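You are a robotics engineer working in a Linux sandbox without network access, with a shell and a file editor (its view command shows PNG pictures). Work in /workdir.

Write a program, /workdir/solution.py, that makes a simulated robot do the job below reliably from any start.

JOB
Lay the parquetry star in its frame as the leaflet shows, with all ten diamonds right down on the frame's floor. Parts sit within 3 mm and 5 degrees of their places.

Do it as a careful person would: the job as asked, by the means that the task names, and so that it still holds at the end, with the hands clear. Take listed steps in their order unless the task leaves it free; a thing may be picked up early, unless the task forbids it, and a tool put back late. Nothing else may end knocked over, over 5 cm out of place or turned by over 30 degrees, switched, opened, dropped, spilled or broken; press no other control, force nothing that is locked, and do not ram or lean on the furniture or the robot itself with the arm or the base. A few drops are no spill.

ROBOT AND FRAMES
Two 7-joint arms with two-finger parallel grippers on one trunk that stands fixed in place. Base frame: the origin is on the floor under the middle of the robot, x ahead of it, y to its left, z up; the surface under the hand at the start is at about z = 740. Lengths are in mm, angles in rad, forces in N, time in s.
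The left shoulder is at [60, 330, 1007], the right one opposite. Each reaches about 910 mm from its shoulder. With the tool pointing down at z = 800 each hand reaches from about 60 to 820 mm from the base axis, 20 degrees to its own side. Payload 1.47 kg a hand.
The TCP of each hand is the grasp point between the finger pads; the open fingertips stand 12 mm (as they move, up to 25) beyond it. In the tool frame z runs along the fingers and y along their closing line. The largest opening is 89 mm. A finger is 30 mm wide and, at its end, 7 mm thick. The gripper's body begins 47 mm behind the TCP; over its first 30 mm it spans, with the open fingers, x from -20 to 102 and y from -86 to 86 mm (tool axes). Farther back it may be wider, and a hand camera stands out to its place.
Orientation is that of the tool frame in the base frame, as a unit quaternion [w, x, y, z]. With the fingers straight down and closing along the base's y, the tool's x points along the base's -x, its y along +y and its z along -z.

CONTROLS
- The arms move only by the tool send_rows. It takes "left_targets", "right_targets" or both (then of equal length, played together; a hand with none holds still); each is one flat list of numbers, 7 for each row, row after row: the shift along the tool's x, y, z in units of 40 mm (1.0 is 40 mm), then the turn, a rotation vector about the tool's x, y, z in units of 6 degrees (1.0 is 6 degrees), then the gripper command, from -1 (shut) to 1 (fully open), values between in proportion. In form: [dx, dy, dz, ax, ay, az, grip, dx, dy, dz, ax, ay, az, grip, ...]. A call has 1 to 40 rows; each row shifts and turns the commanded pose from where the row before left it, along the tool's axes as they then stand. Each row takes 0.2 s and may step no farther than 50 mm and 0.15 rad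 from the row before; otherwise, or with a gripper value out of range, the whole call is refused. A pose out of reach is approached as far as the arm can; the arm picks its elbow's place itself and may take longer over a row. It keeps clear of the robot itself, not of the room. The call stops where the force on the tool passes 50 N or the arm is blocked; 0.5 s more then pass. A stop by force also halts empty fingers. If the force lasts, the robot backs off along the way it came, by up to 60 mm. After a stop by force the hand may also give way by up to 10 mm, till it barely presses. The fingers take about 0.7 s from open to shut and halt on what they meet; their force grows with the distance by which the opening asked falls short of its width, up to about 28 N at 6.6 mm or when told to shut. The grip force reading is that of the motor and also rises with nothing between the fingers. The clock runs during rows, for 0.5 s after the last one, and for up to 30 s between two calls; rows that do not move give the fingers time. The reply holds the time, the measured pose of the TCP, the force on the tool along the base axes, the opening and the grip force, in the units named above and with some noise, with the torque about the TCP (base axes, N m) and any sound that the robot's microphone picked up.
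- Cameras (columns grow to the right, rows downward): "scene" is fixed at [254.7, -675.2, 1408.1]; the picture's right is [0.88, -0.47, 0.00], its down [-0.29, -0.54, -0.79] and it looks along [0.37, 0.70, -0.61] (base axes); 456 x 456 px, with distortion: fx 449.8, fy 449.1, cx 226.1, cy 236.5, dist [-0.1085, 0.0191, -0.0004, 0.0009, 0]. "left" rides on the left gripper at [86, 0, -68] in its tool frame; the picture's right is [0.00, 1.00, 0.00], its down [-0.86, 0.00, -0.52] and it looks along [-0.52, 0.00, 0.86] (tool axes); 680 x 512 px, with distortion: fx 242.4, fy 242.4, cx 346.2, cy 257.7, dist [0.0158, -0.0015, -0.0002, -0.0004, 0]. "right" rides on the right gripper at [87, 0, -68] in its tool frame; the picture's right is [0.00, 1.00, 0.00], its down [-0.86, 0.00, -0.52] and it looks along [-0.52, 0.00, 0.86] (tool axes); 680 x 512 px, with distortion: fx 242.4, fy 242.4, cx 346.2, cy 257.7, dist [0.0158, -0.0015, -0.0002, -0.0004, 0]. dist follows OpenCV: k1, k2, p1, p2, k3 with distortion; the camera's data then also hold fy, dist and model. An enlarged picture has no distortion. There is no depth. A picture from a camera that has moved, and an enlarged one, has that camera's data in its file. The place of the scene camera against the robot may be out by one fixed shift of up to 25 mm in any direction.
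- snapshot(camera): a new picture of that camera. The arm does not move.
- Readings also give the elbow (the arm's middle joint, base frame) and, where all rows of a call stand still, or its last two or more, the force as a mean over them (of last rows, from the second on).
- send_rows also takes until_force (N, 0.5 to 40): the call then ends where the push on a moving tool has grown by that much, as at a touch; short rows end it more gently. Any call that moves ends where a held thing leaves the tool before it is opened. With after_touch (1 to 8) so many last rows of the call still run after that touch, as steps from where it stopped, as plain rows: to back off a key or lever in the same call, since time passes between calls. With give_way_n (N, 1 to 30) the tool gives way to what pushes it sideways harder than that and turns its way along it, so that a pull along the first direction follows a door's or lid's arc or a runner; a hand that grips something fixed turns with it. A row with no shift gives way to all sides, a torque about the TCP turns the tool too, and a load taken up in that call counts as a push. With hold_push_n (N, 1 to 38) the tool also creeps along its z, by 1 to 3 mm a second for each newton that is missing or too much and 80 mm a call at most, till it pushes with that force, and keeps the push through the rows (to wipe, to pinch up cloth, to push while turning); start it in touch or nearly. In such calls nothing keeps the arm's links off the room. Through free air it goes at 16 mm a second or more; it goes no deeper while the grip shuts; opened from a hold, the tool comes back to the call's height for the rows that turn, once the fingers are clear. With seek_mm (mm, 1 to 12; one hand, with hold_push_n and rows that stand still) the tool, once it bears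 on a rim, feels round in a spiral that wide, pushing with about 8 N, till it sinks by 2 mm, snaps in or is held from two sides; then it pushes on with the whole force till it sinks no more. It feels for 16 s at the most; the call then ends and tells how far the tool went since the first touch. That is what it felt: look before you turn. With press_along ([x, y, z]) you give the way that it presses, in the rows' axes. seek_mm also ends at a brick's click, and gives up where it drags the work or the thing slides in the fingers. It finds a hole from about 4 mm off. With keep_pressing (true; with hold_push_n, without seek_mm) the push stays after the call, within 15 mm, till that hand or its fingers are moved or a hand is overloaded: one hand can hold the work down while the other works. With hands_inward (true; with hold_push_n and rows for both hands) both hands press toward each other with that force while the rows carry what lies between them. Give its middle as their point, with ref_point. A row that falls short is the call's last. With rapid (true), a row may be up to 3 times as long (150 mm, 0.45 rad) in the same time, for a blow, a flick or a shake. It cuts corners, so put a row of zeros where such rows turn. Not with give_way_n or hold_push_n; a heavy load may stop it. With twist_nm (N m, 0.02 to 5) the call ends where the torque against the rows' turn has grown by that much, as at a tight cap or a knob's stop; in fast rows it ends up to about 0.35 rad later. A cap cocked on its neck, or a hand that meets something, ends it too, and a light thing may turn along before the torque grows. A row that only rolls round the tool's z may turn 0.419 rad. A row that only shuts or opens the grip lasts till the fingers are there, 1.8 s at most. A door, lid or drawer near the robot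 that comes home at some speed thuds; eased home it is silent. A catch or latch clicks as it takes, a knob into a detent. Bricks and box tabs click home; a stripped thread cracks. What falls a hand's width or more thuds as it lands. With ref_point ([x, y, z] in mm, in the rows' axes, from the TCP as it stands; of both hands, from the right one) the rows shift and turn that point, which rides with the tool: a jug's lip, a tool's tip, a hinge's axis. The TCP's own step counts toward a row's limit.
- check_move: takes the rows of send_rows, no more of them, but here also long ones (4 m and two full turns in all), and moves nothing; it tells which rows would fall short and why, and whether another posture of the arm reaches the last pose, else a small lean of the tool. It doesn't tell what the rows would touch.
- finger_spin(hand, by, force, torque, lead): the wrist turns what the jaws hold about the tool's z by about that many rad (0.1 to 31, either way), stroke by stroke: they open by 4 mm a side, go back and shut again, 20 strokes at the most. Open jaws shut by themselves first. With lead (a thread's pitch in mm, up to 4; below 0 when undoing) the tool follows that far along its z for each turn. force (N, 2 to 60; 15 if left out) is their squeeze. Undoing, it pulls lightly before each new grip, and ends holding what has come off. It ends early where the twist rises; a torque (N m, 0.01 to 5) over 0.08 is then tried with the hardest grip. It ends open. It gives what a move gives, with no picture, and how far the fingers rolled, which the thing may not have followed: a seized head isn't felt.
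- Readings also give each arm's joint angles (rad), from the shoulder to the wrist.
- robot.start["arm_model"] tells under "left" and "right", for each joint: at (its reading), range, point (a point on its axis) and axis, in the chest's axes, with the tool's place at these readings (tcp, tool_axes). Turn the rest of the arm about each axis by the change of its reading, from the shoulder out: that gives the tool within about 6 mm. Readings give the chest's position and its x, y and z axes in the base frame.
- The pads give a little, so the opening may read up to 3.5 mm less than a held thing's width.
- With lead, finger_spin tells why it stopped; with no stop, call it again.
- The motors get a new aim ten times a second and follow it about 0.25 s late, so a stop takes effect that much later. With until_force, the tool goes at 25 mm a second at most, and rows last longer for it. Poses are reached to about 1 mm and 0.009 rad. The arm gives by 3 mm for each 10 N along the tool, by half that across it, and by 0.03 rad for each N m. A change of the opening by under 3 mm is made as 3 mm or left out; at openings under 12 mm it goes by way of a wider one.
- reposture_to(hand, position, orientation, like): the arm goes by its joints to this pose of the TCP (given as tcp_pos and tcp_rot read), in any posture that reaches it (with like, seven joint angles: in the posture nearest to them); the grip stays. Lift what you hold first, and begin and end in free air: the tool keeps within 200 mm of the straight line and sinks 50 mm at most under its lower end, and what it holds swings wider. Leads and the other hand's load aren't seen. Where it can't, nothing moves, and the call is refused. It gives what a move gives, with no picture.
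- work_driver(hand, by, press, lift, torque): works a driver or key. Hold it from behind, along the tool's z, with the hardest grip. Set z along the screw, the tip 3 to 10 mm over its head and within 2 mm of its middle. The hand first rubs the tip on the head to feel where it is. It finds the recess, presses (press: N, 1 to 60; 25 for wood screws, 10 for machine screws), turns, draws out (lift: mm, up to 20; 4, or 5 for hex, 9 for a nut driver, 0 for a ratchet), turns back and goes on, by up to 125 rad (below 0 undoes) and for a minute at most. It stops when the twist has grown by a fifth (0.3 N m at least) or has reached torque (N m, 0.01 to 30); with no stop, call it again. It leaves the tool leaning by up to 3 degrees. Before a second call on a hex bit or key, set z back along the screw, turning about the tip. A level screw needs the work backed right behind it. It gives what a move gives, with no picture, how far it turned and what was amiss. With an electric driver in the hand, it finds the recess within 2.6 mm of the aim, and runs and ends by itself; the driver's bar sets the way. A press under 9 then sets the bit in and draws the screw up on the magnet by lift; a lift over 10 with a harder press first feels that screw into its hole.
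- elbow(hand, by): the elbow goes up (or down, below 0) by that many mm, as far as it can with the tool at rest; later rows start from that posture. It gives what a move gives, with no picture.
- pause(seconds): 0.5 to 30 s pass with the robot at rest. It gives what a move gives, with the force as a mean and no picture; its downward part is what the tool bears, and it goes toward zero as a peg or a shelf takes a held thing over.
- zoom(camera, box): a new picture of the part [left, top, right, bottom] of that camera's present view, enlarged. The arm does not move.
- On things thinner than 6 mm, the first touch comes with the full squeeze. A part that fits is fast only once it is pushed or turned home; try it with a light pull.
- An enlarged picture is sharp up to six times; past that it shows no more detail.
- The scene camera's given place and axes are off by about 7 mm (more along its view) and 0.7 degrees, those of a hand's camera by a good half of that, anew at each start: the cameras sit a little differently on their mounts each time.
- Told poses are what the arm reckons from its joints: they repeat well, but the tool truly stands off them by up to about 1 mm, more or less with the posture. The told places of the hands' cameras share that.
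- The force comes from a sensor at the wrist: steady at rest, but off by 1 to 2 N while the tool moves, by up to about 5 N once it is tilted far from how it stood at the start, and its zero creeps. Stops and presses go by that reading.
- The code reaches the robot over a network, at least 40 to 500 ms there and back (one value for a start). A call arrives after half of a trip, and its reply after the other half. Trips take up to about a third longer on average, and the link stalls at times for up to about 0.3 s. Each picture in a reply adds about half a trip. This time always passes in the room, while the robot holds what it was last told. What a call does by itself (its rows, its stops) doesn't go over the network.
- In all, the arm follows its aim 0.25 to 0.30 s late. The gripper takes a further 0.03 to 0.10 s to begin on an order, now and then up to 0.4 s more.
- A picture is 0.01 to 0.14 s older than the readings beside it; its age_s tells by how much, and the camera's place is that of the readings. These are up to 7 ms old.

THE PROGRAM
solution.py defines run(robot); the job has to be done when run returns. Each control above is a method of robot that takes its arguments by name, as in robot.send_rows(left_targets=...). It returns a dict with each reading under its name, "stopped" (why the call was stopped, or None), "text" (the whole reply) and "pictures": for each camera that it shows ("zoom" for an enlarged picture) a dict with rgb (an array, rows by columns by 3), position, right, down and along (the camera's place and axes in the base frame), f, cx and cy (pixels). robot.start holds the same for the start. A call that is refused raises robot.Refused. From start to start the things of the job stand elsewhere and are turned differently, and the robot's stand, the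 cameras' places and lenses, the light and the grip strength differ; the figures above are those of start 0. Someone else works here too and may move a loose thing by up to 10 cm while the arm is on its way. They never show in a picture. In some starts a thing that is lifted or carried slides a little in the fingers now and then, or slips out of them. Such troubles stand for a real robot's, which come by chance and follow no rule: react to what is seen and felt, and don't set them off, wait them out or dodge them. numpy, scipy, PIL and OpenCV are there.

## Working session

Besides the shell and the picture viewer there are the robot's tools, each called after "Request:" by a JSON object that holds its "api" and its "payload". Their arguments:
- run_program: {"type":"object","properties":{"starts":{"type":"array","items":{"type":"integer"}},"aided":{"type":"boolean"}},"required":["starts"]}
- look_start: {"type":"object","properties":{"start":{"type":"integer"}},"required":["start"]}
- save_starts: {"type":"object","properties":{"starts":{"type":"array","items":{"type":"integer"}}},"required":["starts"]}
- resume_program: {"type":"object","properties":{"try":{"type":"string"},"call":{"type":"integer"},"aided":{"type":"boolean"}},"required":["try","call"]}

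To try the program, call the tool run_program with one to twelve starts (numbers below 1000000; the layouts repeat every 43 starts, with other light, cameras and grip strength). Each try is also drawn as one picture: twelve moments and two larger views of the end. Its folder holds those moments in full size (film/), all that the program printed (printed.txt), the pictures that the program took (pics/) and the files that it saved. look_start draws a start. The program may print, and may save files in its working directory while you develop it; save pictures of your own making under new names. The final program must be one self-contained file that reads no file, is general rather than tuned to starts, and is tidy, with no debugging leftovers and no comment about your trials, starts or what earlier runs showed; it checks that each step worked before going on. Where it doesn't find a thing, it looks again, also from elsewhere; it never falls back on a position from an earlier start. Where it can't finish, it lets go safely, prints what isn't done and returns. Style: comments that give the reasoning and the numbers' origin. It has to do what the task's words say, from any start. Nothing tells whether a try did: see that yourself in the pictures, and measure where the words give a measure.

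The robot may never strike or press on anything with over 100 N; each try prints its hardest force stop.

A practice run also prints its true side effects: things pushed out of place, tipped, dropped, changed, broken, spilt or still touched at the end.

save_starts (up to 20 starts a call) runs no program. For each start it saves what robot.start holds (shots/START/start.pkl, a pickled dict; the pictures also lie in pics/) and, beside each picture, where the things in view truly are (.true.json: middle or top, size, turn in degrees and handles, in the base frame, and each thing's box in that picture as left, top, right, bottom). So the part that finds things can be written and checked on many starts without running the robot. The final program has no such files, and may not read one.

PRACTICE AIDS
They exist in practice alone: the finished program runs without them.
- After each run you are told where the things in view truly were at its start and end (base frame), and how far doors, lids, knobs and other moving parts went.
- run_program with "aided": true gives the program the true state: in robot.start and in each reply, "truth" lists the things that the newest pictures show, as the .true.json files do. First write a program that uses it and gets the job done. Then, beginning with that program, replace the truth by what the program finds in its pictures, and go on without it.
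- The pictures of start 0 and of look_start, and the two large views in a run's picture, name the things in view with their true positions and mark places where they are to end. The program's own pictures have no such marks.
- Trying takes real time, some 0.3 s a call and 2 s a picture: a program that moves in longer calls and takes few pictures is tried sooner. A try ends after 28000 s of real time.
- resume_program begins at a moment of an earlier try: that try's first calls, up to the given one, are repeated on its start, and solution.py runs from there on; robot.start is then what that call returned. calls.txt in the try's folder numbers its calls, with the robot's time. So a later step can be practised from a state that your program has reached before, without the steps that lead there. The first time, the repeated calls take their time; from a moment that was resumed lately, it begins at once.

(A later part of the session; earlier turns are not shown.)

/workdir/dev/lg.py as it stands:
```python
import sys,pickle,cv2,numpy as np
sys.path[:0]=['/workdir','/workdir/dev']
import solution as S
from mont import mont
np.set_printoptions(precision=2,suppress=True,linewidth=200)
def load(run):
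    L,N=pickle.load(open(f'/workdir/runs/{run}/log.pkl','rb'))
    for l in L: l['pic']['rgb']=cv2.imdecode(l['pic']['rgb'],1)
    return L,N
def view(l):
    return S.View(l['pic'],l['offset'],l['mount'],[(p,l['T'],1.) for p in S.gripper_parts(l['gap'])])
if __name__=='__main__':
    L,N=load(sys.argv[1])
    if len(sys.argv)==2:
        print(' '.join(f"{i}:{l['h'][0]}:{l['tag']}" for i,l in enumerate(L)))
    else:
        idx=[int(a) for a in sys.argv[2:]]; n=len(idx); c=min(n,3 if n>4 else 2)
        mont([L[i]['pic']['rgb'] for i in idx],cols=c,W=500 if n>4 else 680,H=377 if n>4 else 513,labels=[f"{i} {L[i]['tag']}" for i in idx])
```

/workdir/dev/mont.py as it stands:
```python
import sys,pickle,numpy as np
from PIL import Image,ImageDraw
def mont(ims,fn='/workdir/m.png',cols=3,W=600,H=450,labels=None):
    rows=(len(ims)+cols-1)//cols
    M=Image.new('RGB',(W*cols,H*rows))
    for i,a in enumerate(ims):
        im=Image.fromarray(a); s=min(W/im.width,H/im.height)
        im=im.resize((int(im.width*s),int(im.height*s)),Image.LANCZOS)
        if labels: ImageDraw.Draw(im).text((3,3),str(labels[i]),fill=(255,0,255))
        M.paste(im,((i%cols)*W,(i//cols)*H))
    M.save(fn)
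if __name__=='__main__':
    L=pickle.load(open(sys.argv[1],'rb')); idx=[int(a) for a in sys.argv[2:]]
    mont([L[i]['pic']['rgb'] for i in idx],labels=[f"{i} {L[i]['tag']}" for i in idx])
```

```bash
cd /workdir; grep -v -E "confirm|inspect" runs/012_start5/trace.txt | cut -c1-210; grep inspect runs/012_start5/trace.txt | tail -10
```

```text
c3 p-1 EXTRA send_rows {"left joints allow a turn about the tool's z of": [0.524, -5.411]}
c4 p-1 EXTRA zoom {'1.57 times; it has an f, cx and cy of its own': ''}
c5 p0 EXTRA send_rows {"left joints allow a turn about the tool's z of": [1.571, -5.585]}
c6 p0 EXTRA send_rows {"left joints allow a turn about the tool's z of": [1.571, -5.76]}
c7 p0 EXTRA send_rows {"left joints allow a turn about the tool's z of": [1.571, -5.76], 'stopped in row 6 (left hand)': "the force on the tool changed by as much as was asked; the commanded pose now lies on th
c8 p0 EXTRA send_rows {"left joints allow a turn about the tool's z of": [1.571, -5.585]}
c9 p0 EXTRA send_rows {"left joints allow a turn about the tool's z of": [2.967, -3.665]}
c10 p0 EXTRA zoom {'1.76 times; it has an f, cx and cy of its own': ''}
c11 p1 EXTRA send_rows {"left joints allow a turn about the tool's z of": [2.443, -4.712]}
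c12 p1 EXTRA zoom {'1.60 times; it has an f, cx and cy of its own': ''}
c13 p2 EXTRA send_rows {"left joints allow a turn about the tool's z of": [1.047, -5.76]}
c14 p2 EXTRA zoom {'2.92 times; it has an f, cx and cy of its own': ''}
c14 p3 cal [-0.9 -3.0 -1.4 -0.0 0.1 -0.2 -2.4 -0.5 0.2] 1.00
c15 p3 EXTRA send_rows {"left joints allow a turn about the tool's z of": [0.175, -5.934]}
c16 p3 EXTRA zoom {'1.53 times; it has an f, cx and cy of its own': ''}
c16 p4 take_in ((broad [620.0 222.0 752.0] 0) (broad [720.0 267.0 751.0] 0) (broad [511.0 183.0 751.0] 0) (broad [720.0 179.0 750.0] 0) (broad [493.0 295.0 750.0] 0))
c17 p4 EXTRA send_rows {"left joints allow a turn about the tool's z of": [1.92, -6.283]}
c18 p4 EXTRA send_rows {"right joints allow a turn about the tool's z of": [5.585, -1.571]}
c19 p4 EXTRA send_rows {"right joints allow a turn about the tool's z of": [5.76, -1.571]}
c20 p4 EXTRA send_rows {"right joints allow a turn about the tool's z of": [5.76, -1.571], 'stopped in row 7 (right hand)': "the force on the tool changed by as much as was asked; the commanded pose now lies on
c21 p4 EXTRA send_rows {"right joints allow a turn about the tool's z of": [5.585, -1.571]}
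c22 p4 EXTRA send_rows {"right joints allow a turn about the tool's z of": [3.665, -2.967]}
c23 p4 EXTRA zoom {'1.76 times; it has an f, cx and cy of its own': ''}
c24 p5 EXTRA send_rows {"right joints allow a turn about the tool's z of": [4.712, -2.443]}
c25 p5 EXTRA zoom {'1.59 times; it has an f, cx and cy of its own': ''}
c26 p6 EXTRA send_rows {"right joints allow a turn about the tool's z of": [5.76, -1.047]}
c27 p6 EXTRA zoom {'2.92 times; it has an f, cx and cy of its own': ''}
c27 p7 cal [4.1 1.8 4.6 -0.2 -0.1 -0.3 -1.1 0.6 0.4] 0.99
c28 p7 EXTRA send_rows {"right joints allow a turn about the tool's z of": [5.934, -0.175]}
c29 p7 EXTRA zoom {'1.53 times; it has an f, cx and cy of its own': ''}
c29 p8 take_in ((broad [620.0 222.0 752.0] 0) (broad [720.0 267.0 751.0] 0) (broad [511.0 183.0 751.0] 0) (broad [720.0 179.0 750.0] 0) (broad [493.0 295.0 750.0] 0) (slim [653.0 -232.0 750.0] 0) (slim [470.0 -
c30 p8 EXTRA check_move {'every row is in reach': ''}
c30 p8 lay 0 right 0.03 [510.7 183.4 777.5 -35.3 0.0 -0.1] [618.5 -23.6 787.9 -72.3 0.0 -0.0]
c31 p8 EXTRA send_rows {"right joints allow a turn about the tool's z of": [5.061, -1.571]}
c32 p8 EXTRA zoom {'3.36 times; it has an f, cx and cy of its own': ''}
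c33 p9 EXTRA send_rows {"right joints allow a turn about the tool's z of": [5.061, -1.571]}
c34 p9 EXTRA send_rows {"right joints allow a turn about the tool's z of": [5.061, -1.571]}
c35 p9 EXTRA send_rows {"right joints allow a turn about the tool's z of": [5.061, -1.571]}
c35 p9 gripped 47.10 [-0.7 0.4 -1.0 -0.0 0.2 0.1]
c36 p9 EXTRA send_rows {"right joints allow a turn about the tool's z of": [5.061, -1.571]}
c37 p9 EXTRA send_rows {"right joints allow a turn about the tool's z of": [4.887, -1.92]}
c38 p9 EXTRA zoom {'1.90 times; it has an f, cx and cy of its own': ''}
c38 p10 held [-0.2 -0.2 0.3 -0.0 0.1 -0.7] 1.00 3
c38 p10 held [-0.9 -0.8 1.3 -0.0 -0.5 -0.3] 0.79 4
c38 p10 frame [-0.0 -0.5 0.0] 0.12 1.00 8
c39 p10 EXTRA send_rows {"right joints allow a turn about the tool's z of": [4.887, -2.094]}
c40 p10 EXTRA send_rows {"right joints allow a turn about the tool's z of": [4.887, -2.094]}
c41 p10 EXTRA send_rows {"right joints allow a turn about the tool's z of": [4.887, -2.094]}
c42 p10 EXTRA send_rows {"right joints allow a turn about the tool's z of": [4.887, -2.094]}
c43 p10 EXTRA send_rows {"right joints allow a turn about the tool's z of": [4.887, -2.094]}
c44 p10 EXTRA send_rows {"right joints allow a turn about the tool's z of": [4.887, -2.094]}
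c45 p10 EXTRA send_rows {"right joints allow a turn about the tool's z of": [4.887, -2.094]}
c45 p10 settled [0.4 0.2 -1.1 0.0 0.2 0.3] [-0.1 -0.2 0.0]
c46 p10 EXTRA send_rows {"right joints allow a turn about the tool's z of": [4.887, -2.094], 'stopped in row 17 (right hand)': "the force on the tool changed by as much as was asked; the commanded pose now lies
c46 p10 down 0 True [0.5 0.1 -0.1 0.0 0.2 0.3] 0.00 [-0.2 -0.5 0.4]
c47 p10 EXTRA send_rows {"right joints allow a turn about the tool's z of": [4.887, -2.094]}
c48 p10 EXTRA send_rows {"right joints allow a turn about the tool's z of": [4.887, -1.92]}
c49 p10 EXTRA send_rows {"right joints allow a turn about the tool's z of": [4.887, -2.094]}
c50 p10 EXTRA send_rows {"right joints allow a turn about the tool's z of": [4.887, -2.094], 'stopped in row 13 (right hand)': "the force on the tool changed by as much as was asked; the commanded pose now lies
c50 p10 press 0 True -0.05
c51 p10 EXTRA send_rows {"right joints allow a turn about the tool's z of": [4.887, -1.92]}
c52 p10 EXTRA send_rows {"right joints allow a turn about the tool's z of": [6.109, -0.524]}
c53 p10 EXTRA zoom {'1.72 times; it has an f, cx and cy of its own': ''}
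c53 p11 frame [0.2 -0.2 -0.0] 0.10 1.00 20
c54 p11 SHORT left hand would fall short: row 4, 5 (row 4: the arm would meet the other arm; short by 91.0 mm and 0.279 rad; no clear posture reaches the last pose from here; it does with the tool turned by [-0
c54 p11 EXTRA check_move {'left hand would fall short': 'row 4, 5 (row 4: the arm would meet the other arm; short by 91.0 mm and 0.279 rad; no clear posture reaches the last pose from here; it does with the too
c55 p11 SHORT left hand would fall short: row 7, 8, 9 (row 7: the arm would meet the other arm; short by 15.0 mm and 0.175 rad; no clear posture reaches the last pose from here; it does with the tool turned by 
c55 p11 EXTRA check_move {'left hand would fall short': 'row 7, 8, 9 (row 7: the arm would meet the other arm; short by 15.0 mm and 0.175 rad; no clear posture reaches the last pose from here; it does with the 
c56 p11 SHORT left hand would fall short: row 6, 7, 8 (row 6: the arm would meet the other arm; short by 18.0 mm and 0.14 rad; no clear posture reaches the last pose from here; it does with the tool turned by [
c56 p11 EXTRA check_move {'left hand would fall short': 'row 6, 7, 8 (row 6: the arm would meet the other arm; short by 18.0 mm and 0.14 rad; no clear posture reaches the last pose from here; it does with the t
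c57 p11 SHORT left hand would fall short: row 4, 5 (row 4: the arm would meet the other arm; short by 119.0 mm and 0.297 rad; no clear posture reaches the last pose from here; it does with the tool turned by [-
c57 p11 EXTRA check_move {'left hand would fall short': 'row 4, 5 (row 4: the arm would meet the other arm; short by 119.0 mm and 0.297 rad; no clear posture reaches the last pose from here; it does with the to
c58 p11 SHORT left hand would fall short: row 4, 5 (row 4: the arm would meet the other arm; short by 38.0 mm and 0.122 rad; no clear posture reaches the last pose from here; it does with the tool turned by [-0
c58 p11 EXTRA check_move {'left hand would fall short': 'row 4, 5 (row 4: the arm would meet the other arm; short by 38.0 mm and 0.122 rad; no clear posture reaches the last pose from here; it does with the too
c59 p11 SHORT left hand would fall short: row 7, 8, 9 (row 7: the arm would meet the other arm; short by 13.0 mm and 0.157 rad; no clear posture reaches the last pose from here; it does with the tool turned by 
c59 p11 EXTRA check_move {'left hand would fall short': 'row 7, 8, 9 (row 7: the arm would meet the other arm; short by 13.0 mm and 0.157 rad; no clear posture reaches the last pose from here; it does with the 
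c60 p11 SHORT left hand would fall short: row 6, 7, 8 (row 6: the arm would meet the other arm; short by 4.0 mm and 0.035 rad; no clear posture reaches the last pose from here; it does with the tool turned by [
c60 p11 EXTRA check_move {'left hand would fall short': 'row 6, 7, 8 (row 6: the arm would meet the other arm; short by 4.0 mm and 0.035 rad; no clear posture reaches the last pose from here; it does with the t
c61 p11 SHORT left hand would fall short: row 4, 5 (row 4: the arm would meet the other arm; short by 103.0 mm and 0.262 rad; no clear posture reaches the last pose from here; it does with the tool turned by [-
c61 p11 EXTRA check_move {'left hand would fall short': 'row 4, 5 (row 4: the arm would meet the other arm; short by 103.0 mm and 0.262 rad; no clear posture reaches the last pose from here; it does with the to
c62 p11 EXTRA check_move {'every row is in reach': ''}
c62 p11 fetch 1 left 3.00 [619.9 222.5 776.3 35.5 0.0 -0.0]
c63 p11 EXTRA send_rows {"right joints allow a turn about the tool's z of": [6.283, -1.92]}
c64 p11 EXTRA send_rows {"right joints allow a turn about the tool's z of": [6.283, -1.92]}
c65 p11 EXTRA send_rows {"left joints allow a turn about the tool's z of": [0.873, -5.934]}
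c66 p11 EXTRA send_rows {"left joints allow a turn about the tool's z of": [0.873, -5.934]}
c67 p11 EXTRA zoom {'3.34 times; it has an f, cx and cy of its own': ''}
c68 p12 EXTRA send_rows {"left joints allow a turn about the tool's z of": [1.222, -5.934]}
c69 p12 EXTRA send_rows {"left joints allow a turn about the tool's z of": [1.222, -5.934]}
c70 p12 EXTRA send_rows {"left joints allow a turn about the tool's z of": [1.222, -5.934]}
c70 p12 gripped 47.10 [-0.5 -1.1 0.0 0.2 0.1 -0.1]
c71 p12 EXTRA send_rows {"left joints allow a turn about the tool's z of": [1.222, -5.934]}
c72 p12 EXTRA send_rows {"left joints allow a turn about the tool's z of": [2.443, -4.363]}
c73 p12 EXTRA send_rows {"left joints allow a turn about the tool's z of": [2.967, -4.538]}
c74 p12 EXTRA send_rows {"left joints allow a turn about the tool's z of": [2.967, -4.538], 'stopped in row 5 (left hand)': "the force on the tool changed by as much as was asked; the commanded pose now lies on
c75 p12 EXTRA send_rows {"left joints allow a turn about the tool's z of": [2.967, -4.538]}
c76 p12 EXTRA send_rows {"left joints allow a turn about the tool's z of": [2.443, -4.363]}
c77 p12 EXTRA check_move {'every row is in reach': ''}
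c77 p12 lay 1 left 0.01 [492.8 294.6 776.5 207.9 -0.0 0.1] [618.8 23.9 787.9 71.7 -0.0 0.0]
c78 p12 EXTRA send_rows {"left joints allow a turn about the tool's z of": [3.491, -2.443]}
c79 p12 EXTRA zoom {'3.39 times; it has an f, cx and cy of its own': ''}
c80 p13 EXTRA send_rows {"left joints allow a turn about the tool's z of": [3.665, -3.316]}
c81 p13 EXTRA send_rows {"left joints allow a turn about the tool's z of": [3.665, -3.316], 'stopped in row 9 (left hand)': "the force on the tool changed by as much as was asked; the commanded pose now lies on
c81 p13 PRINT Trying again: the fingers met something on their way down
c82 p13 EXTRA send_rows {"left joints allow a turn about the tool's z of": [3.665, -3.316]}
c83 p13 EXTRA send_rows {"left joints allow a turn about the tool's z of": [3.491, -2.618]}
c84 p13 EXTRA send_rows {"left joints allow a turn about the tool's z of": [0.349, -5.934]}
c85 p13 EXTRA zoom {'1.54 times; it has an f, cx and cy of its own': ''}
c85 p14 take_in ((broad [720.0 267.0 751.0] 0) (broad [720.0 179.0 750.0] 0) (slim [653.0 -232.0 750.0] 0) (slim [470.0 -157.0 750.0] 0) (slim [677.0 -287.0 749.0] 0) (slim [438.0 -321.0 750.0] 0) (slim [691.0 
c86 p14 EXTRA check_move {'every row is in reach': ''}
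c86 p14 lay 1 left 0.01 [410.6 -1.1 776.9 96.0 -0.0 0.0] [618.8 23.9 787.9 71.7 -0.0 0.0]
c87 p14 EXTRA send_rows {"left joints allow a turn about the tool's z of": [2.269, -4.363]}
c88 p14 EXTRA zoom {'3.39 times; it has an f, cx and cy of its own': ''}
c89 p15 EXTRA send_rows {"left joints allow a turn about the tool's z of": [2.967, -4.538]}
c90 p15 EXTRA send_rows {"left joints allow a turn about the tool's z of": [2.967, -4.538]}
c91 p15 EXTRA send_rows {"left joints allow a turn about the tool's z of": [2.967, -4.538]}
c91 p15 gripped 47.10 [0.3 0.0 1.4 0.1 -0.0 -0.2]
c92 p15 EXTRA send_rows {"left joints allow a turn about the tool's z of": [2.443, -4.538]}
c93 p15 EXTRA send_rows {"left joints allow a turn about the tool's z of": [1.92, -4.887]}
c94 p15 EXTRA zoom {'1.90 times; it has an f, cx and cy of its own': ''}
c94 p16 held [-0.5 -0.9 0.4 -0.0 0.1 0.6] 1.00 3
c94 p16 held [-0.9 -0.7 1.1 -0.2 -1.1 0.6] 1.00 3
c94 p16 frame [0.1 0.1 0.3] -0.24 1.00 9
c95 p16 EXTRA send_rows {"left joints allow a turn about the tool's z of": [1.92, -4.887]}
c96 p16 EXTRA send_rows {"left joints allow a turn about the tool's z of": [2.094, -4.887]}
c97 p16 EXTRA send_rows {"left joints allow a turn about the tool's z of": [2.094, -4.887]}
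c97 p16 settled [-0.1 -0.4 0.4 0.1 -0.2 -0.1] [-0.6 0.6 -0.9]
c98 p16 EXTRA send_rows {"left joints allow a turn about the tool's z of": [2.094, -4.887]}
c98 p16 down 1 False [0.3 -0.6 -0.6 0.1 -0.2 -0.1] 0.00 [-0.5 0.1 -0.8]
c99 p16 EXTRA send_rows {"left joints allow a turn about the tool's z of": [2.094, -4.887]}
c100 p16 EXTRA send_rows {"left joints allow a turn about the tool's z of": [1.92, -4.887]}
c101 p16 EXTRA send_rows {"left joints allow a turn about the tool's z of": [1.92, -4.887]}
c102 p16 EXTRA send_rows {"left joints allow a turn about the tool's z of": [2.094, -4.887], 'stopped in row 13 (left hand)': "the force on the tool changed by as much as was asked; the commanded pose now lies 
c102 p16 press 1 True -0.32
c103 p16 EXTRA send_rows {"left joints allow a turn about the tool's z of": [1.92, -4.887]}
c104 p16 EXTRA send_rows {"left joints allow a turn about the tool's z of": [0.524, -6.109]}
c105 p16 EXTRA zoom {'1.71 times; it has an f, cx and cy of its own': ''}
c105 p17 frame [0.1 -0.1 0.2] -0.32 1.00 20
c106 p17 EXTRA check_move {'every row is in reach': ''}
c106 p17 lay 2 left 1.83 [549.6 273.7 778.1 26.1 -0.0 -0.0] [573.6 38.9 787.9 143.7 0.0 0.0]
c107 p17 EXTRA send_rows {"left joints allow a turn about the tool's z of": [0.524, -6.283]}
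c108 p17 EXTRA zoom {'3.36 times; it has an f, cx and cy of its own': ''}
c109 p18 EXTRA send_rows {"left joints allow a turn about the tool's z of": [0.524, -6.283]}
c110 p18 EXTRA send_rows {"left joints allow a turn about the tool's z of": [1.222, -6.283]}
c111 p18 EXTRA send_rows {"left joints allow a turn about the tool's z of": [1.222, -6.283]}
< truncated lines 147-292 >
...d by as much as was asked; the commanded pose now lies
c213 p30 EXTRA send_rows {"right joints allow a turn about the tool's z of": [4.712, -2.793]}
c214 p30 EXTRA send_rows {"right joints allow a turn about the tool's z of": [4.712, -2.094]}
c215 p30 EXTRA check_move {'every row is in reach': ''}
c215 p30 lay 6 right 4.30 [677.1 -287.2 777.4 -8.1 0.0 0.3] [606.5 62.5 789.5 -36.3 -0.0 -0.0]
c216 p30 EXTRA send_rows {"right joints allow a turn about the tool's z of": [6.283, -0.175]}
c217 p30 EXTRA zoom {'2.63 times; it has an f, cx and cy of its own': ''}
c218 p31 EXTRA send_rows {"right joints allow a turn about the tool's z of": [6.283, -0.524]}
c219 p31 EXTRA send_rows {"right joints allow a turn about the tool's z of": [6.283, -0.524]}
c220 p31 EXTRA send_rows {"right joints allow a turn about the tool's z of": [6.283, -0.524]}
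c220 p31 gripped 28.80 [0.7 1.2 0.9 0.0 -0.1 0.2]
c221 p31 EXTRA send_rows {"right joints allow a turn about the tool's z of": [6.283, -0.524]}
c222 p31 EXTRA send_rows {"right joints allow a turn about the tool's z of": [5.236, -1.396]}
c223 p31 EXTRA zoom {'1.90 times; it has an f, cx and cy of its own': ''}
c223 p32 held [0.8 0.9 0.2 0.0 0.0 -0.4] 0.97 3
c223 p32 held [-0.1 0.0 2.5 0.0 -0.6 0.1] 1.00 4
c223 p32 PRINT Trying again: the diamond has slid in the fingers
c224 p32 EXTRA send_rows {"right joints allow a turn about the tool's z of": [5.236, -1.396]}
c225 p32 EXTRA send_rows {"right joints allow a turn about the tool's z of": [4.538, -2.793]}
c226 p32 EXTRA send_rows {"right joints allow a turn about the tool's z of": [4.538, -2.793]}
c227 p32 EXTRA send_rows {"right joints allow a turn about the tool's z of": [4.538, -2.793], 'stopped in row 4 (right hand)': "the force on the tool changed by as much as was asked; the commanded pose now lies
c228 p32 EXTRA send_rows {"right joints allow a turn about the tool's z of": [4.538, -2.793]}
c229 p32 EXTRA send_rows {"right joints allow a turn about the tool's z of": [4.538, -2.793]}
c230 p32 EXTRA check_move {'every row is in reach': ''}
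c230 p32 lay 6 right 4.30 [438.0 -321.3 778.5 -151.0 0.0 -0.1] [606.5 62.5 789.5 -36.3 -0.0 -0.0]
c231 p32 EXTRA send_rows {"right joints allow a turn about the tool's z of": [3.491, -3.316]}
c232 p32 EXTRA zoom {'2.64 times; it has an f, cx and cy of its own': ''}
c233 p33 EXTRA send_rows {"right joints allow a turn about the tool's z of": [3.491, -2.443]}
c234 p33 EXTRA send_rows {"right joints allow a turn about the tool's z of": [3.491, -2.443]}
c235 p33 EXTRA send_rows {"right joints allow a turn about the tool's z of": [4.363, -2.443]}
c236 p33 EXTRA send_rows {"right joints allow a turn about the tool's z of": [4.363, -2.443]}
c236 p33 gripped 28.80 [-0.6 -0.6 1.8 -0.1 -0.1 -0.2]
c237 p33 EXTRA send_rows {"right joints allow a turn about the tool's z of": [3.491, -2.618]}
c238 p33 EXTRA send_rows {"right joints allow a turn about the tool's z of": [3.491, -2.618]}
c239 p33 EXTRA send_rows {"right joints allow a turn about the tool's z of": [5.236, -1.222]}
c240 p33 EXTRA zoom {'1.90 times; it has an f, cx and cy of its own': ''}
c240 p34 held [0.7 0.1 0.2 0.0 -0.0 -0.5] 1.00 3
c240 p34 held [0.6 -0.1 0.6 0.1 -0.4 -0.5] 1.00 3
c240 p34 frame [0.5 -0.9 -0.5] 0.22 0.99 8
c241 p34 EXTRA send_rows {"right joints allow a turn about the tool's z of": [5.236, -1.222]}
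c242 p34 EXTRA send_rows {"right joints allow a turn about the tool's z of": [5.236, -1.222]}
c243 p34 EXTRA send_rows {"right joints allow a turn about the tool's z of": [5.411, -1.222]}
c244 p34 EXTRA send_rows {"right joints allow a turn about the tool's z of": [5.411, -1.222]}
c245 p34 EXTRA send_rows {"right joints allow a turn about the tool's z of": [5.411, -1.222]}
c246 p34 EXTRA send_rows {"right joints allow a turn about the tool's z of": [5.411, -1.222]}
c247 p34 EXTRA send_rows {"right joints allow a turn about the tool's z of": [5.411, -1.222]}
c247 p34 settled [0.1 -0.6 0.4 0.0 -0.1 0.4] [-0.4 -0.2 0.1]
c248 p34 EXTRA send_rows {"right joints allow a turn about the tool's z of": [5.411, -1.222]}
c248 p34 down 6 False [-0.0 -1.0 5.1 0.0 -0.1 0.4] 5.21 [-0.5 -0.2 0.3]
c249 p34 EXTRA send_rows {"right joints allow a turn about the tool's z of": [5.411, -1.222]}
c250 p34 EXTRA send_rows {"right joints allow a turn about the tool's z of": [5.236, -1.222]}
c251 p34 EXTRA send_rows {"right joints allow a turn about the tool's z of": [5.585, -1.047]}
c252 p34 EXTRA send_rows {"right joints allow a turn about the tool's z of": [5.585, -1.047], 'stopped in row 13 (right hand)': "the force on the tool changed by as much as was asked; the commanded pose now lie
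c252 p34 press 6 True -0.01
c253 p34 EXTRA send_rows {"right joints allow a turn about the tool's z of": [5.585, -1.047]}
c254 p34 EXTRA send_rows {"right joints allow a turn about the tool's z of": [6.109, -0.524]}
c255 p34 EXTRA zoom {'1.71 times; it has an f, cx and cy of its own': ''}
c255 p35 frame [-0.1 -0.7 0.0] 0.11 1.00 16
c256 p35 EXTRA check_move {'every row is in reach': ''}
c256 p35 lay 7 right 5.66 [691.4 -149.2 778.3 -14.1 -0.0 0.0] [533.2 39.1 789.5 -144.3 0.0 0.0]
c257 p35 EXTRA send_rows {"right joints allow a turn about the tool's z of": [6.109, -0.524]}
c258 p35 EXTRA zoom {'2.63 times; it has an f, cx and cy of its own': ''}
c259 p36 EXTRA send_rows {"right joints allow a turn about the tool's z of": [6.109, -0.698]}
c260 p36 EXTRA send_rows {"right joints allow a turn about the tool's z of": [6.109, -0.698]}
c261 p36 EXTRA send_rows {"right joints allow a turn about the tool's z of": [6.109, -0.698]}
c261 p36 gripped 28.80 [0.7 0.4 0.0 0.3 0.0 -0.1]
c262 p36 EXTRA send_rows {"right joints allow a turn about the tool's z of": [6.109, -0.524]}
c263 p36 EXTRA send_rows {"right joints allow a turn about the tool's z of": [3.491, -3.665]}
c264 p36 EXTRA zoom {'1.90 times; it has an f, cx and cy of its own': ''}
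c264 p37 held [1.1 0.1 0.1 0.0 -0.0 -0.6] 0.92 3
c264 p37 held [-0.1 -0.9 3.0 0.1 -1.5 -0.1] 1.00 4
c264 p37 PRINT Trying again: the diamond has slid in the fingers
c265 p37 EXTRA send_rows {"right joints allow a turn about the tool's z of": [3.491, -3.665]}
c266 p37 EXTRA send_rows {"right joints allow a turn about the tool's z of": [4.014, -2.793]}
c267 p37 EXTRA send_rows {"right joints allow a turn about the tool's z of": [4.014, -2.793]}
c268 p37 EXTRA send_rows {"right joints allow a turn about the tool's z of": [4.014, -2.793], 'stopped in row 4 (right hand)': "the force on the tool changed by as much as was asked; the commanded pose now lies
c269 p37 EXTRA send_rows {"right joints allow a turn about the tool's z of": [4.014, -2.793]}
c270 p37 EXTRA send_rows {"right joints allow a turn about the tool's z of": [3.316, -2.793]}
c271 p37 EXTRA check_move {'every row is in reach': ''}
c271 p37 lay 7 right 4.76 [411.5 -105.4 778.5 -102.0 -0.0 -0.0] [533.2 39.1 789.5 -108.3 -0.0 -0.0]
c272 p37 EXTRA send_rows {"right joints allow a turn about the tool's z of": [3.84, -2.269]}
c273 p37 EXTRA zoom {'2.64 times; it has an f, cx and cy of its own': ''}
c274 p38 EXTRA send_rows {"right joints allow a turn about the tool's z of": [4.538, -2.269]}
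c275 p38 EXTRA send_rows {"right joints allow a turn about the tool's z of": [4.538, -2.269]}
c276 p38 EXTRA send_rows {"right joints allow a turn about the tool's z of": [4.538, -2.269]}
c276 p38 gripped 28.80 [-0.1 -0.5 0.2 -0.2 -0.1 -0.1]
c277 p38 EXTRA send_rows {"right joints allow a turn about the tool's z of": [4.538, -2.094]}
c278 p38 EXTRA send_rows {"right joints allow a turn about the tool's z of": [4.189, -2.967]}
c279 p38 EXTRA zoom {'1.90 times; it has an f, cx and cy of its own': ''}
c279 p39 held [-0.1 -0.9 -0.1 0.0 -0.1 -0.3] 1.00 4
c279 p39 held [-0.1 -1.1 -0.0 -0.0 -1.0 -0.1] 1.00 4
c279 p39 frame [-0.4 -0.5 -0.4] 0.08 0.86 9
c280 p39 EXTRA send_rows {"right joints allow a turn about the tool's z of": [4.189, -2.967]}
c281 p39 EXTRA send_rows {"right joints allow a turn about the tool's z of": [4.189, -2.967]}
c282 p39 EXTRA send_rows {"right joints allow a turn about the tool's z of": [4.189, -2.967]}
c283 p39 EXTRA send_rows {"right joints allow a turn about the tool's z of": [4.189, -2.967]}
c283 p39 settled [-0.2 -0.3 0.1 -0.1 0.1 -0.1] [-0.4 -0.1 0.1]
c284 p39 EXTRA send_rows {"right joints allow a turn about the tool's z of": [4.189, -2.967]}
c284 p39 down 7 False [0.0 0.1 7.7 -0.1 0.1 -0.1] 7.16 [-0.4 0.1 0.1]
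c285 p39 EXTRA send_rows {"right joints allow a turn about the tool's z of": [4.189, -2.967]}
c286 p39 EXTRA send_rows {"right joints allow a turn about the tool's z of": [4.189, -2.443]}
c287 p39 EXTRA send_rows {"right joints allow a turn about the tool's z of": [3.84, -3.316]}
c288 p39 EXTRA send_rows {"right joints allow a turn about the tool's z of": [3.84, -3.316], 'stopped in row 13 (right hand)': "the force on the tool changed by as much as was asked; the commanded pose now lies
c288 p39 press 7 True 0.06
c289 p39 EXTRA send_rows {"right joints allow a turn about the tool's z of": [3.84, -2.793]}
c290 p39 EXTRA send_rows {"right joints allow a turn about the tool's z of": [6.109, -0.524]}
c291 p39 EXTRA zoom {'1.72 times; it has an f, cx and cy of its own': ''}
c291 p40 frame [0.2 -0.4 0.1] 0.07 1.00 14
c292 p40 EXTRA check_move {'every row is in reach': ''}
c292 p40 lay 8 right 3.70 [410.2 1.1 778.5 -78.0 0.0 -0.0] [532.8 -37.9 789.5 -72.3 0.0 -0.0]
c293 p40 EXTRA send_rows {"right joints allow a turn about the tool's z of": [4.712, -1.92]}
c294 p40 EXTRA zoom {'2.65 times; it has an f, cx and cy of its own': ''}
c295 p41 EXTRA send_rows {"right joints allow a turn about the tool's z of": [4.712, -2.094]}
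c296 p41 EXTRA send_rows {"right joints allow a turn about the tool's z of": [4.712, -2.793]}
c297 p41 EXTRA send_rows {"right joints allow a turn about the tool's z of": [4.712, -2.793]}
c297 p41 gripped 28.80 [-0.4 0.7 0.5 -0.0 -0.2 0.0]
c298 p41 EXTRA send_rows {"right joints allow a turn about the tool's z of": [4.712, -2.094]}
c299 p41 EXTRA send_rows {"right joints allow a turn about the tool's z of": [5.061, -1.745]}
c300 p41 EXTRA zoom {'1.90 times; it has an f, cx and cy of its own': ''}
c300 p42 held [-0.2 -0.2 0.2 0.0 -0.0 -0.4] 1.00 4
c300 p42 held [-0.3 -0.3 0.6 0.3 -0.6 -0.4] 1.00 4
c300 p42 frame [0.0 -0.1 -0.0] 0.02 1.00 5
c301 p42 EXTRA send_rows {"right joints allow a turn about the tool's z of": [5.061, -1.745]}
c302 p42 EXTRA send_rows {"right joints allow a turn about the tool's z of": [5.061, -2.269]}
c303 p42 EXTRA send_rows {"right joints allow a turn about the tool's z of": [5.061, -2.269]}
c304 p42 EXTRA send_rows {"right joints allow a turn about the tool's z of": [5.061, -2.269]}
c305 p42 EXTRA send_rows {"right joints allow a turn about the tool's z of": [5.061, -2.269]}
c306 p42 EXTRA send_rows {"right joints allow a turn about the tool's z of": [5.061, -2.269]}
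c307 p42 EXTRA send_rows {"right joints allow a turn about the tool's z of": [5.061, -2.269]}
c307 p42 settled [0.5 0.7 0.1 -0.2 -0.1 0.1] [-0.9 -0.4 0.3]
c308 p42 EXTRA send_rows {"right joints allow a turn about the tool's z of": [5.061, -2.269]}
c308 p42 down 8 False [0.7 0.5 7.0 -0.2 -0.1 0.1] 6.49 [-0.7 -0.2 0.4]
c309 p42 EXTRA send_rows {"right joints allow a turn about the tool's z of": [5.061, -2.269]}
c310 p42 EXTRA send_rows {"right joints allow a turn about the tool's z of": [5.061, -1.745]}
c311 p42 EXTRA send_rows {"right joints allow a turn about the tool's z of": [5.411, -2.094]}
c312 p42 EXTRA send_rows {"right joints allow a turn about the tool's z of": [5.411, -2.094], 'stopped in row 13 (right hand)': "the force on the tool changed by as much as was asked; the commanded pose now lie
c312 p42 press 8 True -0.01
c313 p42 EXTRA send_rows {"right joints allow a turn about the tool's z of": [5.236, -1.396]}
c314 p42 EXTRA send_rows {"right joints allow a turn about the tool's z of": [6.109, -0.524]}
c315 p42 EXTRA zoom {'1.71 times; it has an f, cx and cy of its own': ''}
c315 p43 frame [0.4 -0.2 0.1] 0.09 1.00 12
c316 p43 EXTRA check_move {'every row is in reach': ''}
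c316 p43 lay 9 right 5.44 [409.8 105.2 778.5 -78.0 0.0 -0.0] [605.8 -62.0 789.5 -0.3 -0.0 -0.0]
c317 p43 EXTRA send_rows {"right joints allow a turn about the tool's z of": [4.538, -2.269]}
c318 p43 EXTRA zoom {'2.64 times; it has an f, cx and cy of its own': ''}
c319 p44 EXTRA send_rows {"right joints allow a turn about the tool's z of": [4.538, -2.793]}
c320 p44 EXTRA send_rows {"right joints allow a turn about the tool's z of": [4.538, -2.793]}
c321 p44 EXTRA send_rows {"right joints allow a turn about the tool's z of": [4.538, -2.793]}
c321 p44 gripped 28.80 [-0.7 -0.5 -0.1 -0.1 0.1 -0.3]
c322 p44 EXTRA send_rows {"right joints allow a turn about the tool's z of": [4.538, -2.793]}
c323 p44 EXTRA send_rows {"right joints allow a turn about the tool's z of": [6.283, -0.873]}
c324 p44 EXTRA zoom {'1.90 times; it has an f, cx and cy of its own': ''}
c324 p45 held [-0.7 0.5 0.2 0.0 -0.0 -0.1] 1.00 3
c324 p45 held [-0.8 0.4 0.6 0.2 -0.6 -0.1] 1.00 3
c324 p45 frame [0.0 -0.7 -0.1] 0.08 0.97 5
c325 p45 EXTRA send_rows {"right joints allow a turn about the tool's z of": [6.283, -0.873]}
c326 p45 EXTRA send_rows {"right joints allow a turn about the tool's z of": [6.283, -0.873]}
c327 p45 EXTRA send_rows {"right joints allow a turn about the tool's z of": [6.283, -0.873]}
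c327 p45 settled [0.2 0.3 0.4 0.3 -0.2 -0.1] [-0.3 -0.6 -0.1]
c328 p45 EXTRA send_rows {"right joints allow a turn about the tool's z of": [6.283, -0.873]}
c328 p45 down 9 False [-0.5 1.1 7.4 0.3 -0.2 -0.1] 7.06 [-0.2 -0.2 -0.1]
c329 p45 EXTRA send_rows {"right joints allow a turn about the tool's z of": [6.283, -0.873]}
c330 p45 EXTRA send_rows {"right joints allow a turn about the tool's z of": [6.283, -0.873]}
c331 p45 EXTRA send_rows {"right joints allow a turn about the tool's z of": [6.283, -0.873]}
c332 p45 EXTRA send_rows {"right joints allow a turn about the tool's z of": [6.283, -0.873], 'stopped in row 13 (right hand)': "the force on the tool changed by as much as was asked; the commanded pose now lie
c332 p45 press 9 True 0.08
c333 p45 EXTRA send_rows {"right joints allow a turn about the tool's z of": [6.283, -0.873]}
c334 p45 EXTRA send_rows {"right joints allow a turn about the tool's z of": [6.109, -0.524]}
c335 p45 EXTRA zoom {'1.73 times; it has an f, cx and cy of its own': ''}
c335 p46 frame [0.1 -0.4 -0.1] 0.08 1.00 10
c336 p46 EXTRA send_rows {"right joints allow a turn about the tool's z of": [6.283, -1.92]}
c336 p46 PRINT laid (0 1 2 3 4 5 6 7 8 9)
c336 p46 cpu 24.76
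c335 p46 inspect 0 [0.5 -0.0] 0.39 1.00 1.00
c335 p46 inspect 1 [0.7 -0.1] 0.22 0.99 1.00
c335 p46 inspect 2 [1.2 -0.1] 0.42 1.00 1.00
c335 p46 inspect 3 [0.2 -0.9] 0.88 1.00 1.00
c335 p46 inspect 4 [0.4 -0.4] 0.55 1.00 1.00
c335 p46 inspect 5 [-0.5 0.6] 0.04 1.00 1.00
c335 p46 inspect 6 [-0.6 0.4] 0.26 1.00 1.00
c335 p46 inspect 7 [-1.1 0.4] 0.07 0.99 1.00
c335 p46 inspect 8 [0.5 1.1] 1.25 1.00 1.00
c335 p46 inspect 9 [0.3 0.8] 0.73 1.00 1.00
```

View /workdir/runs/012_start5/film.png

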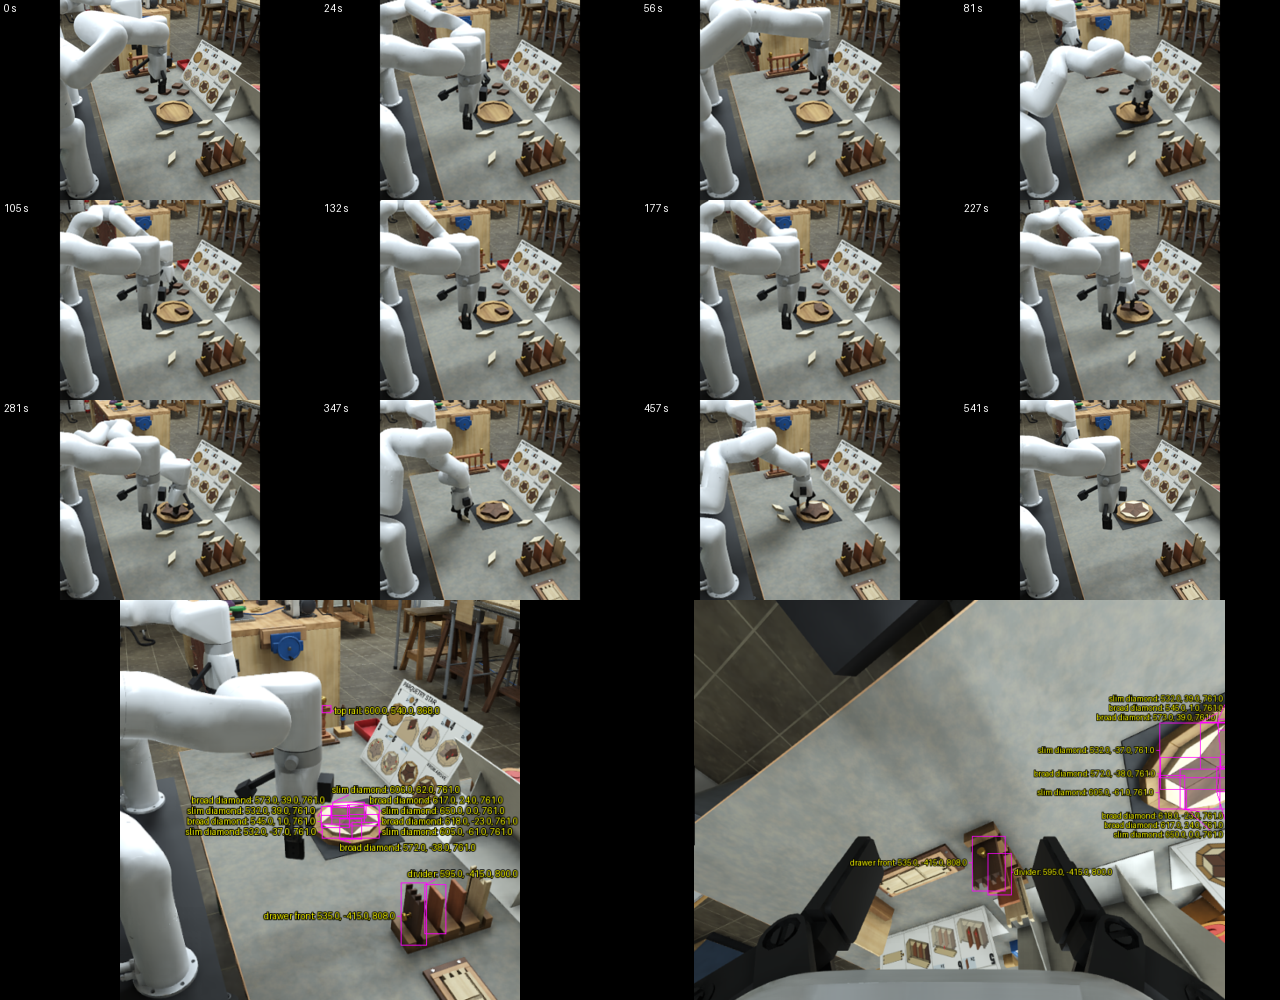

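```bash
cd /workdir; sed -i '/extra = \[x/d; /if extra: trace/d' src/z_debug.py; python dev/lg.py 012_start5 32 37 39 42
```

```text
(no output)
```

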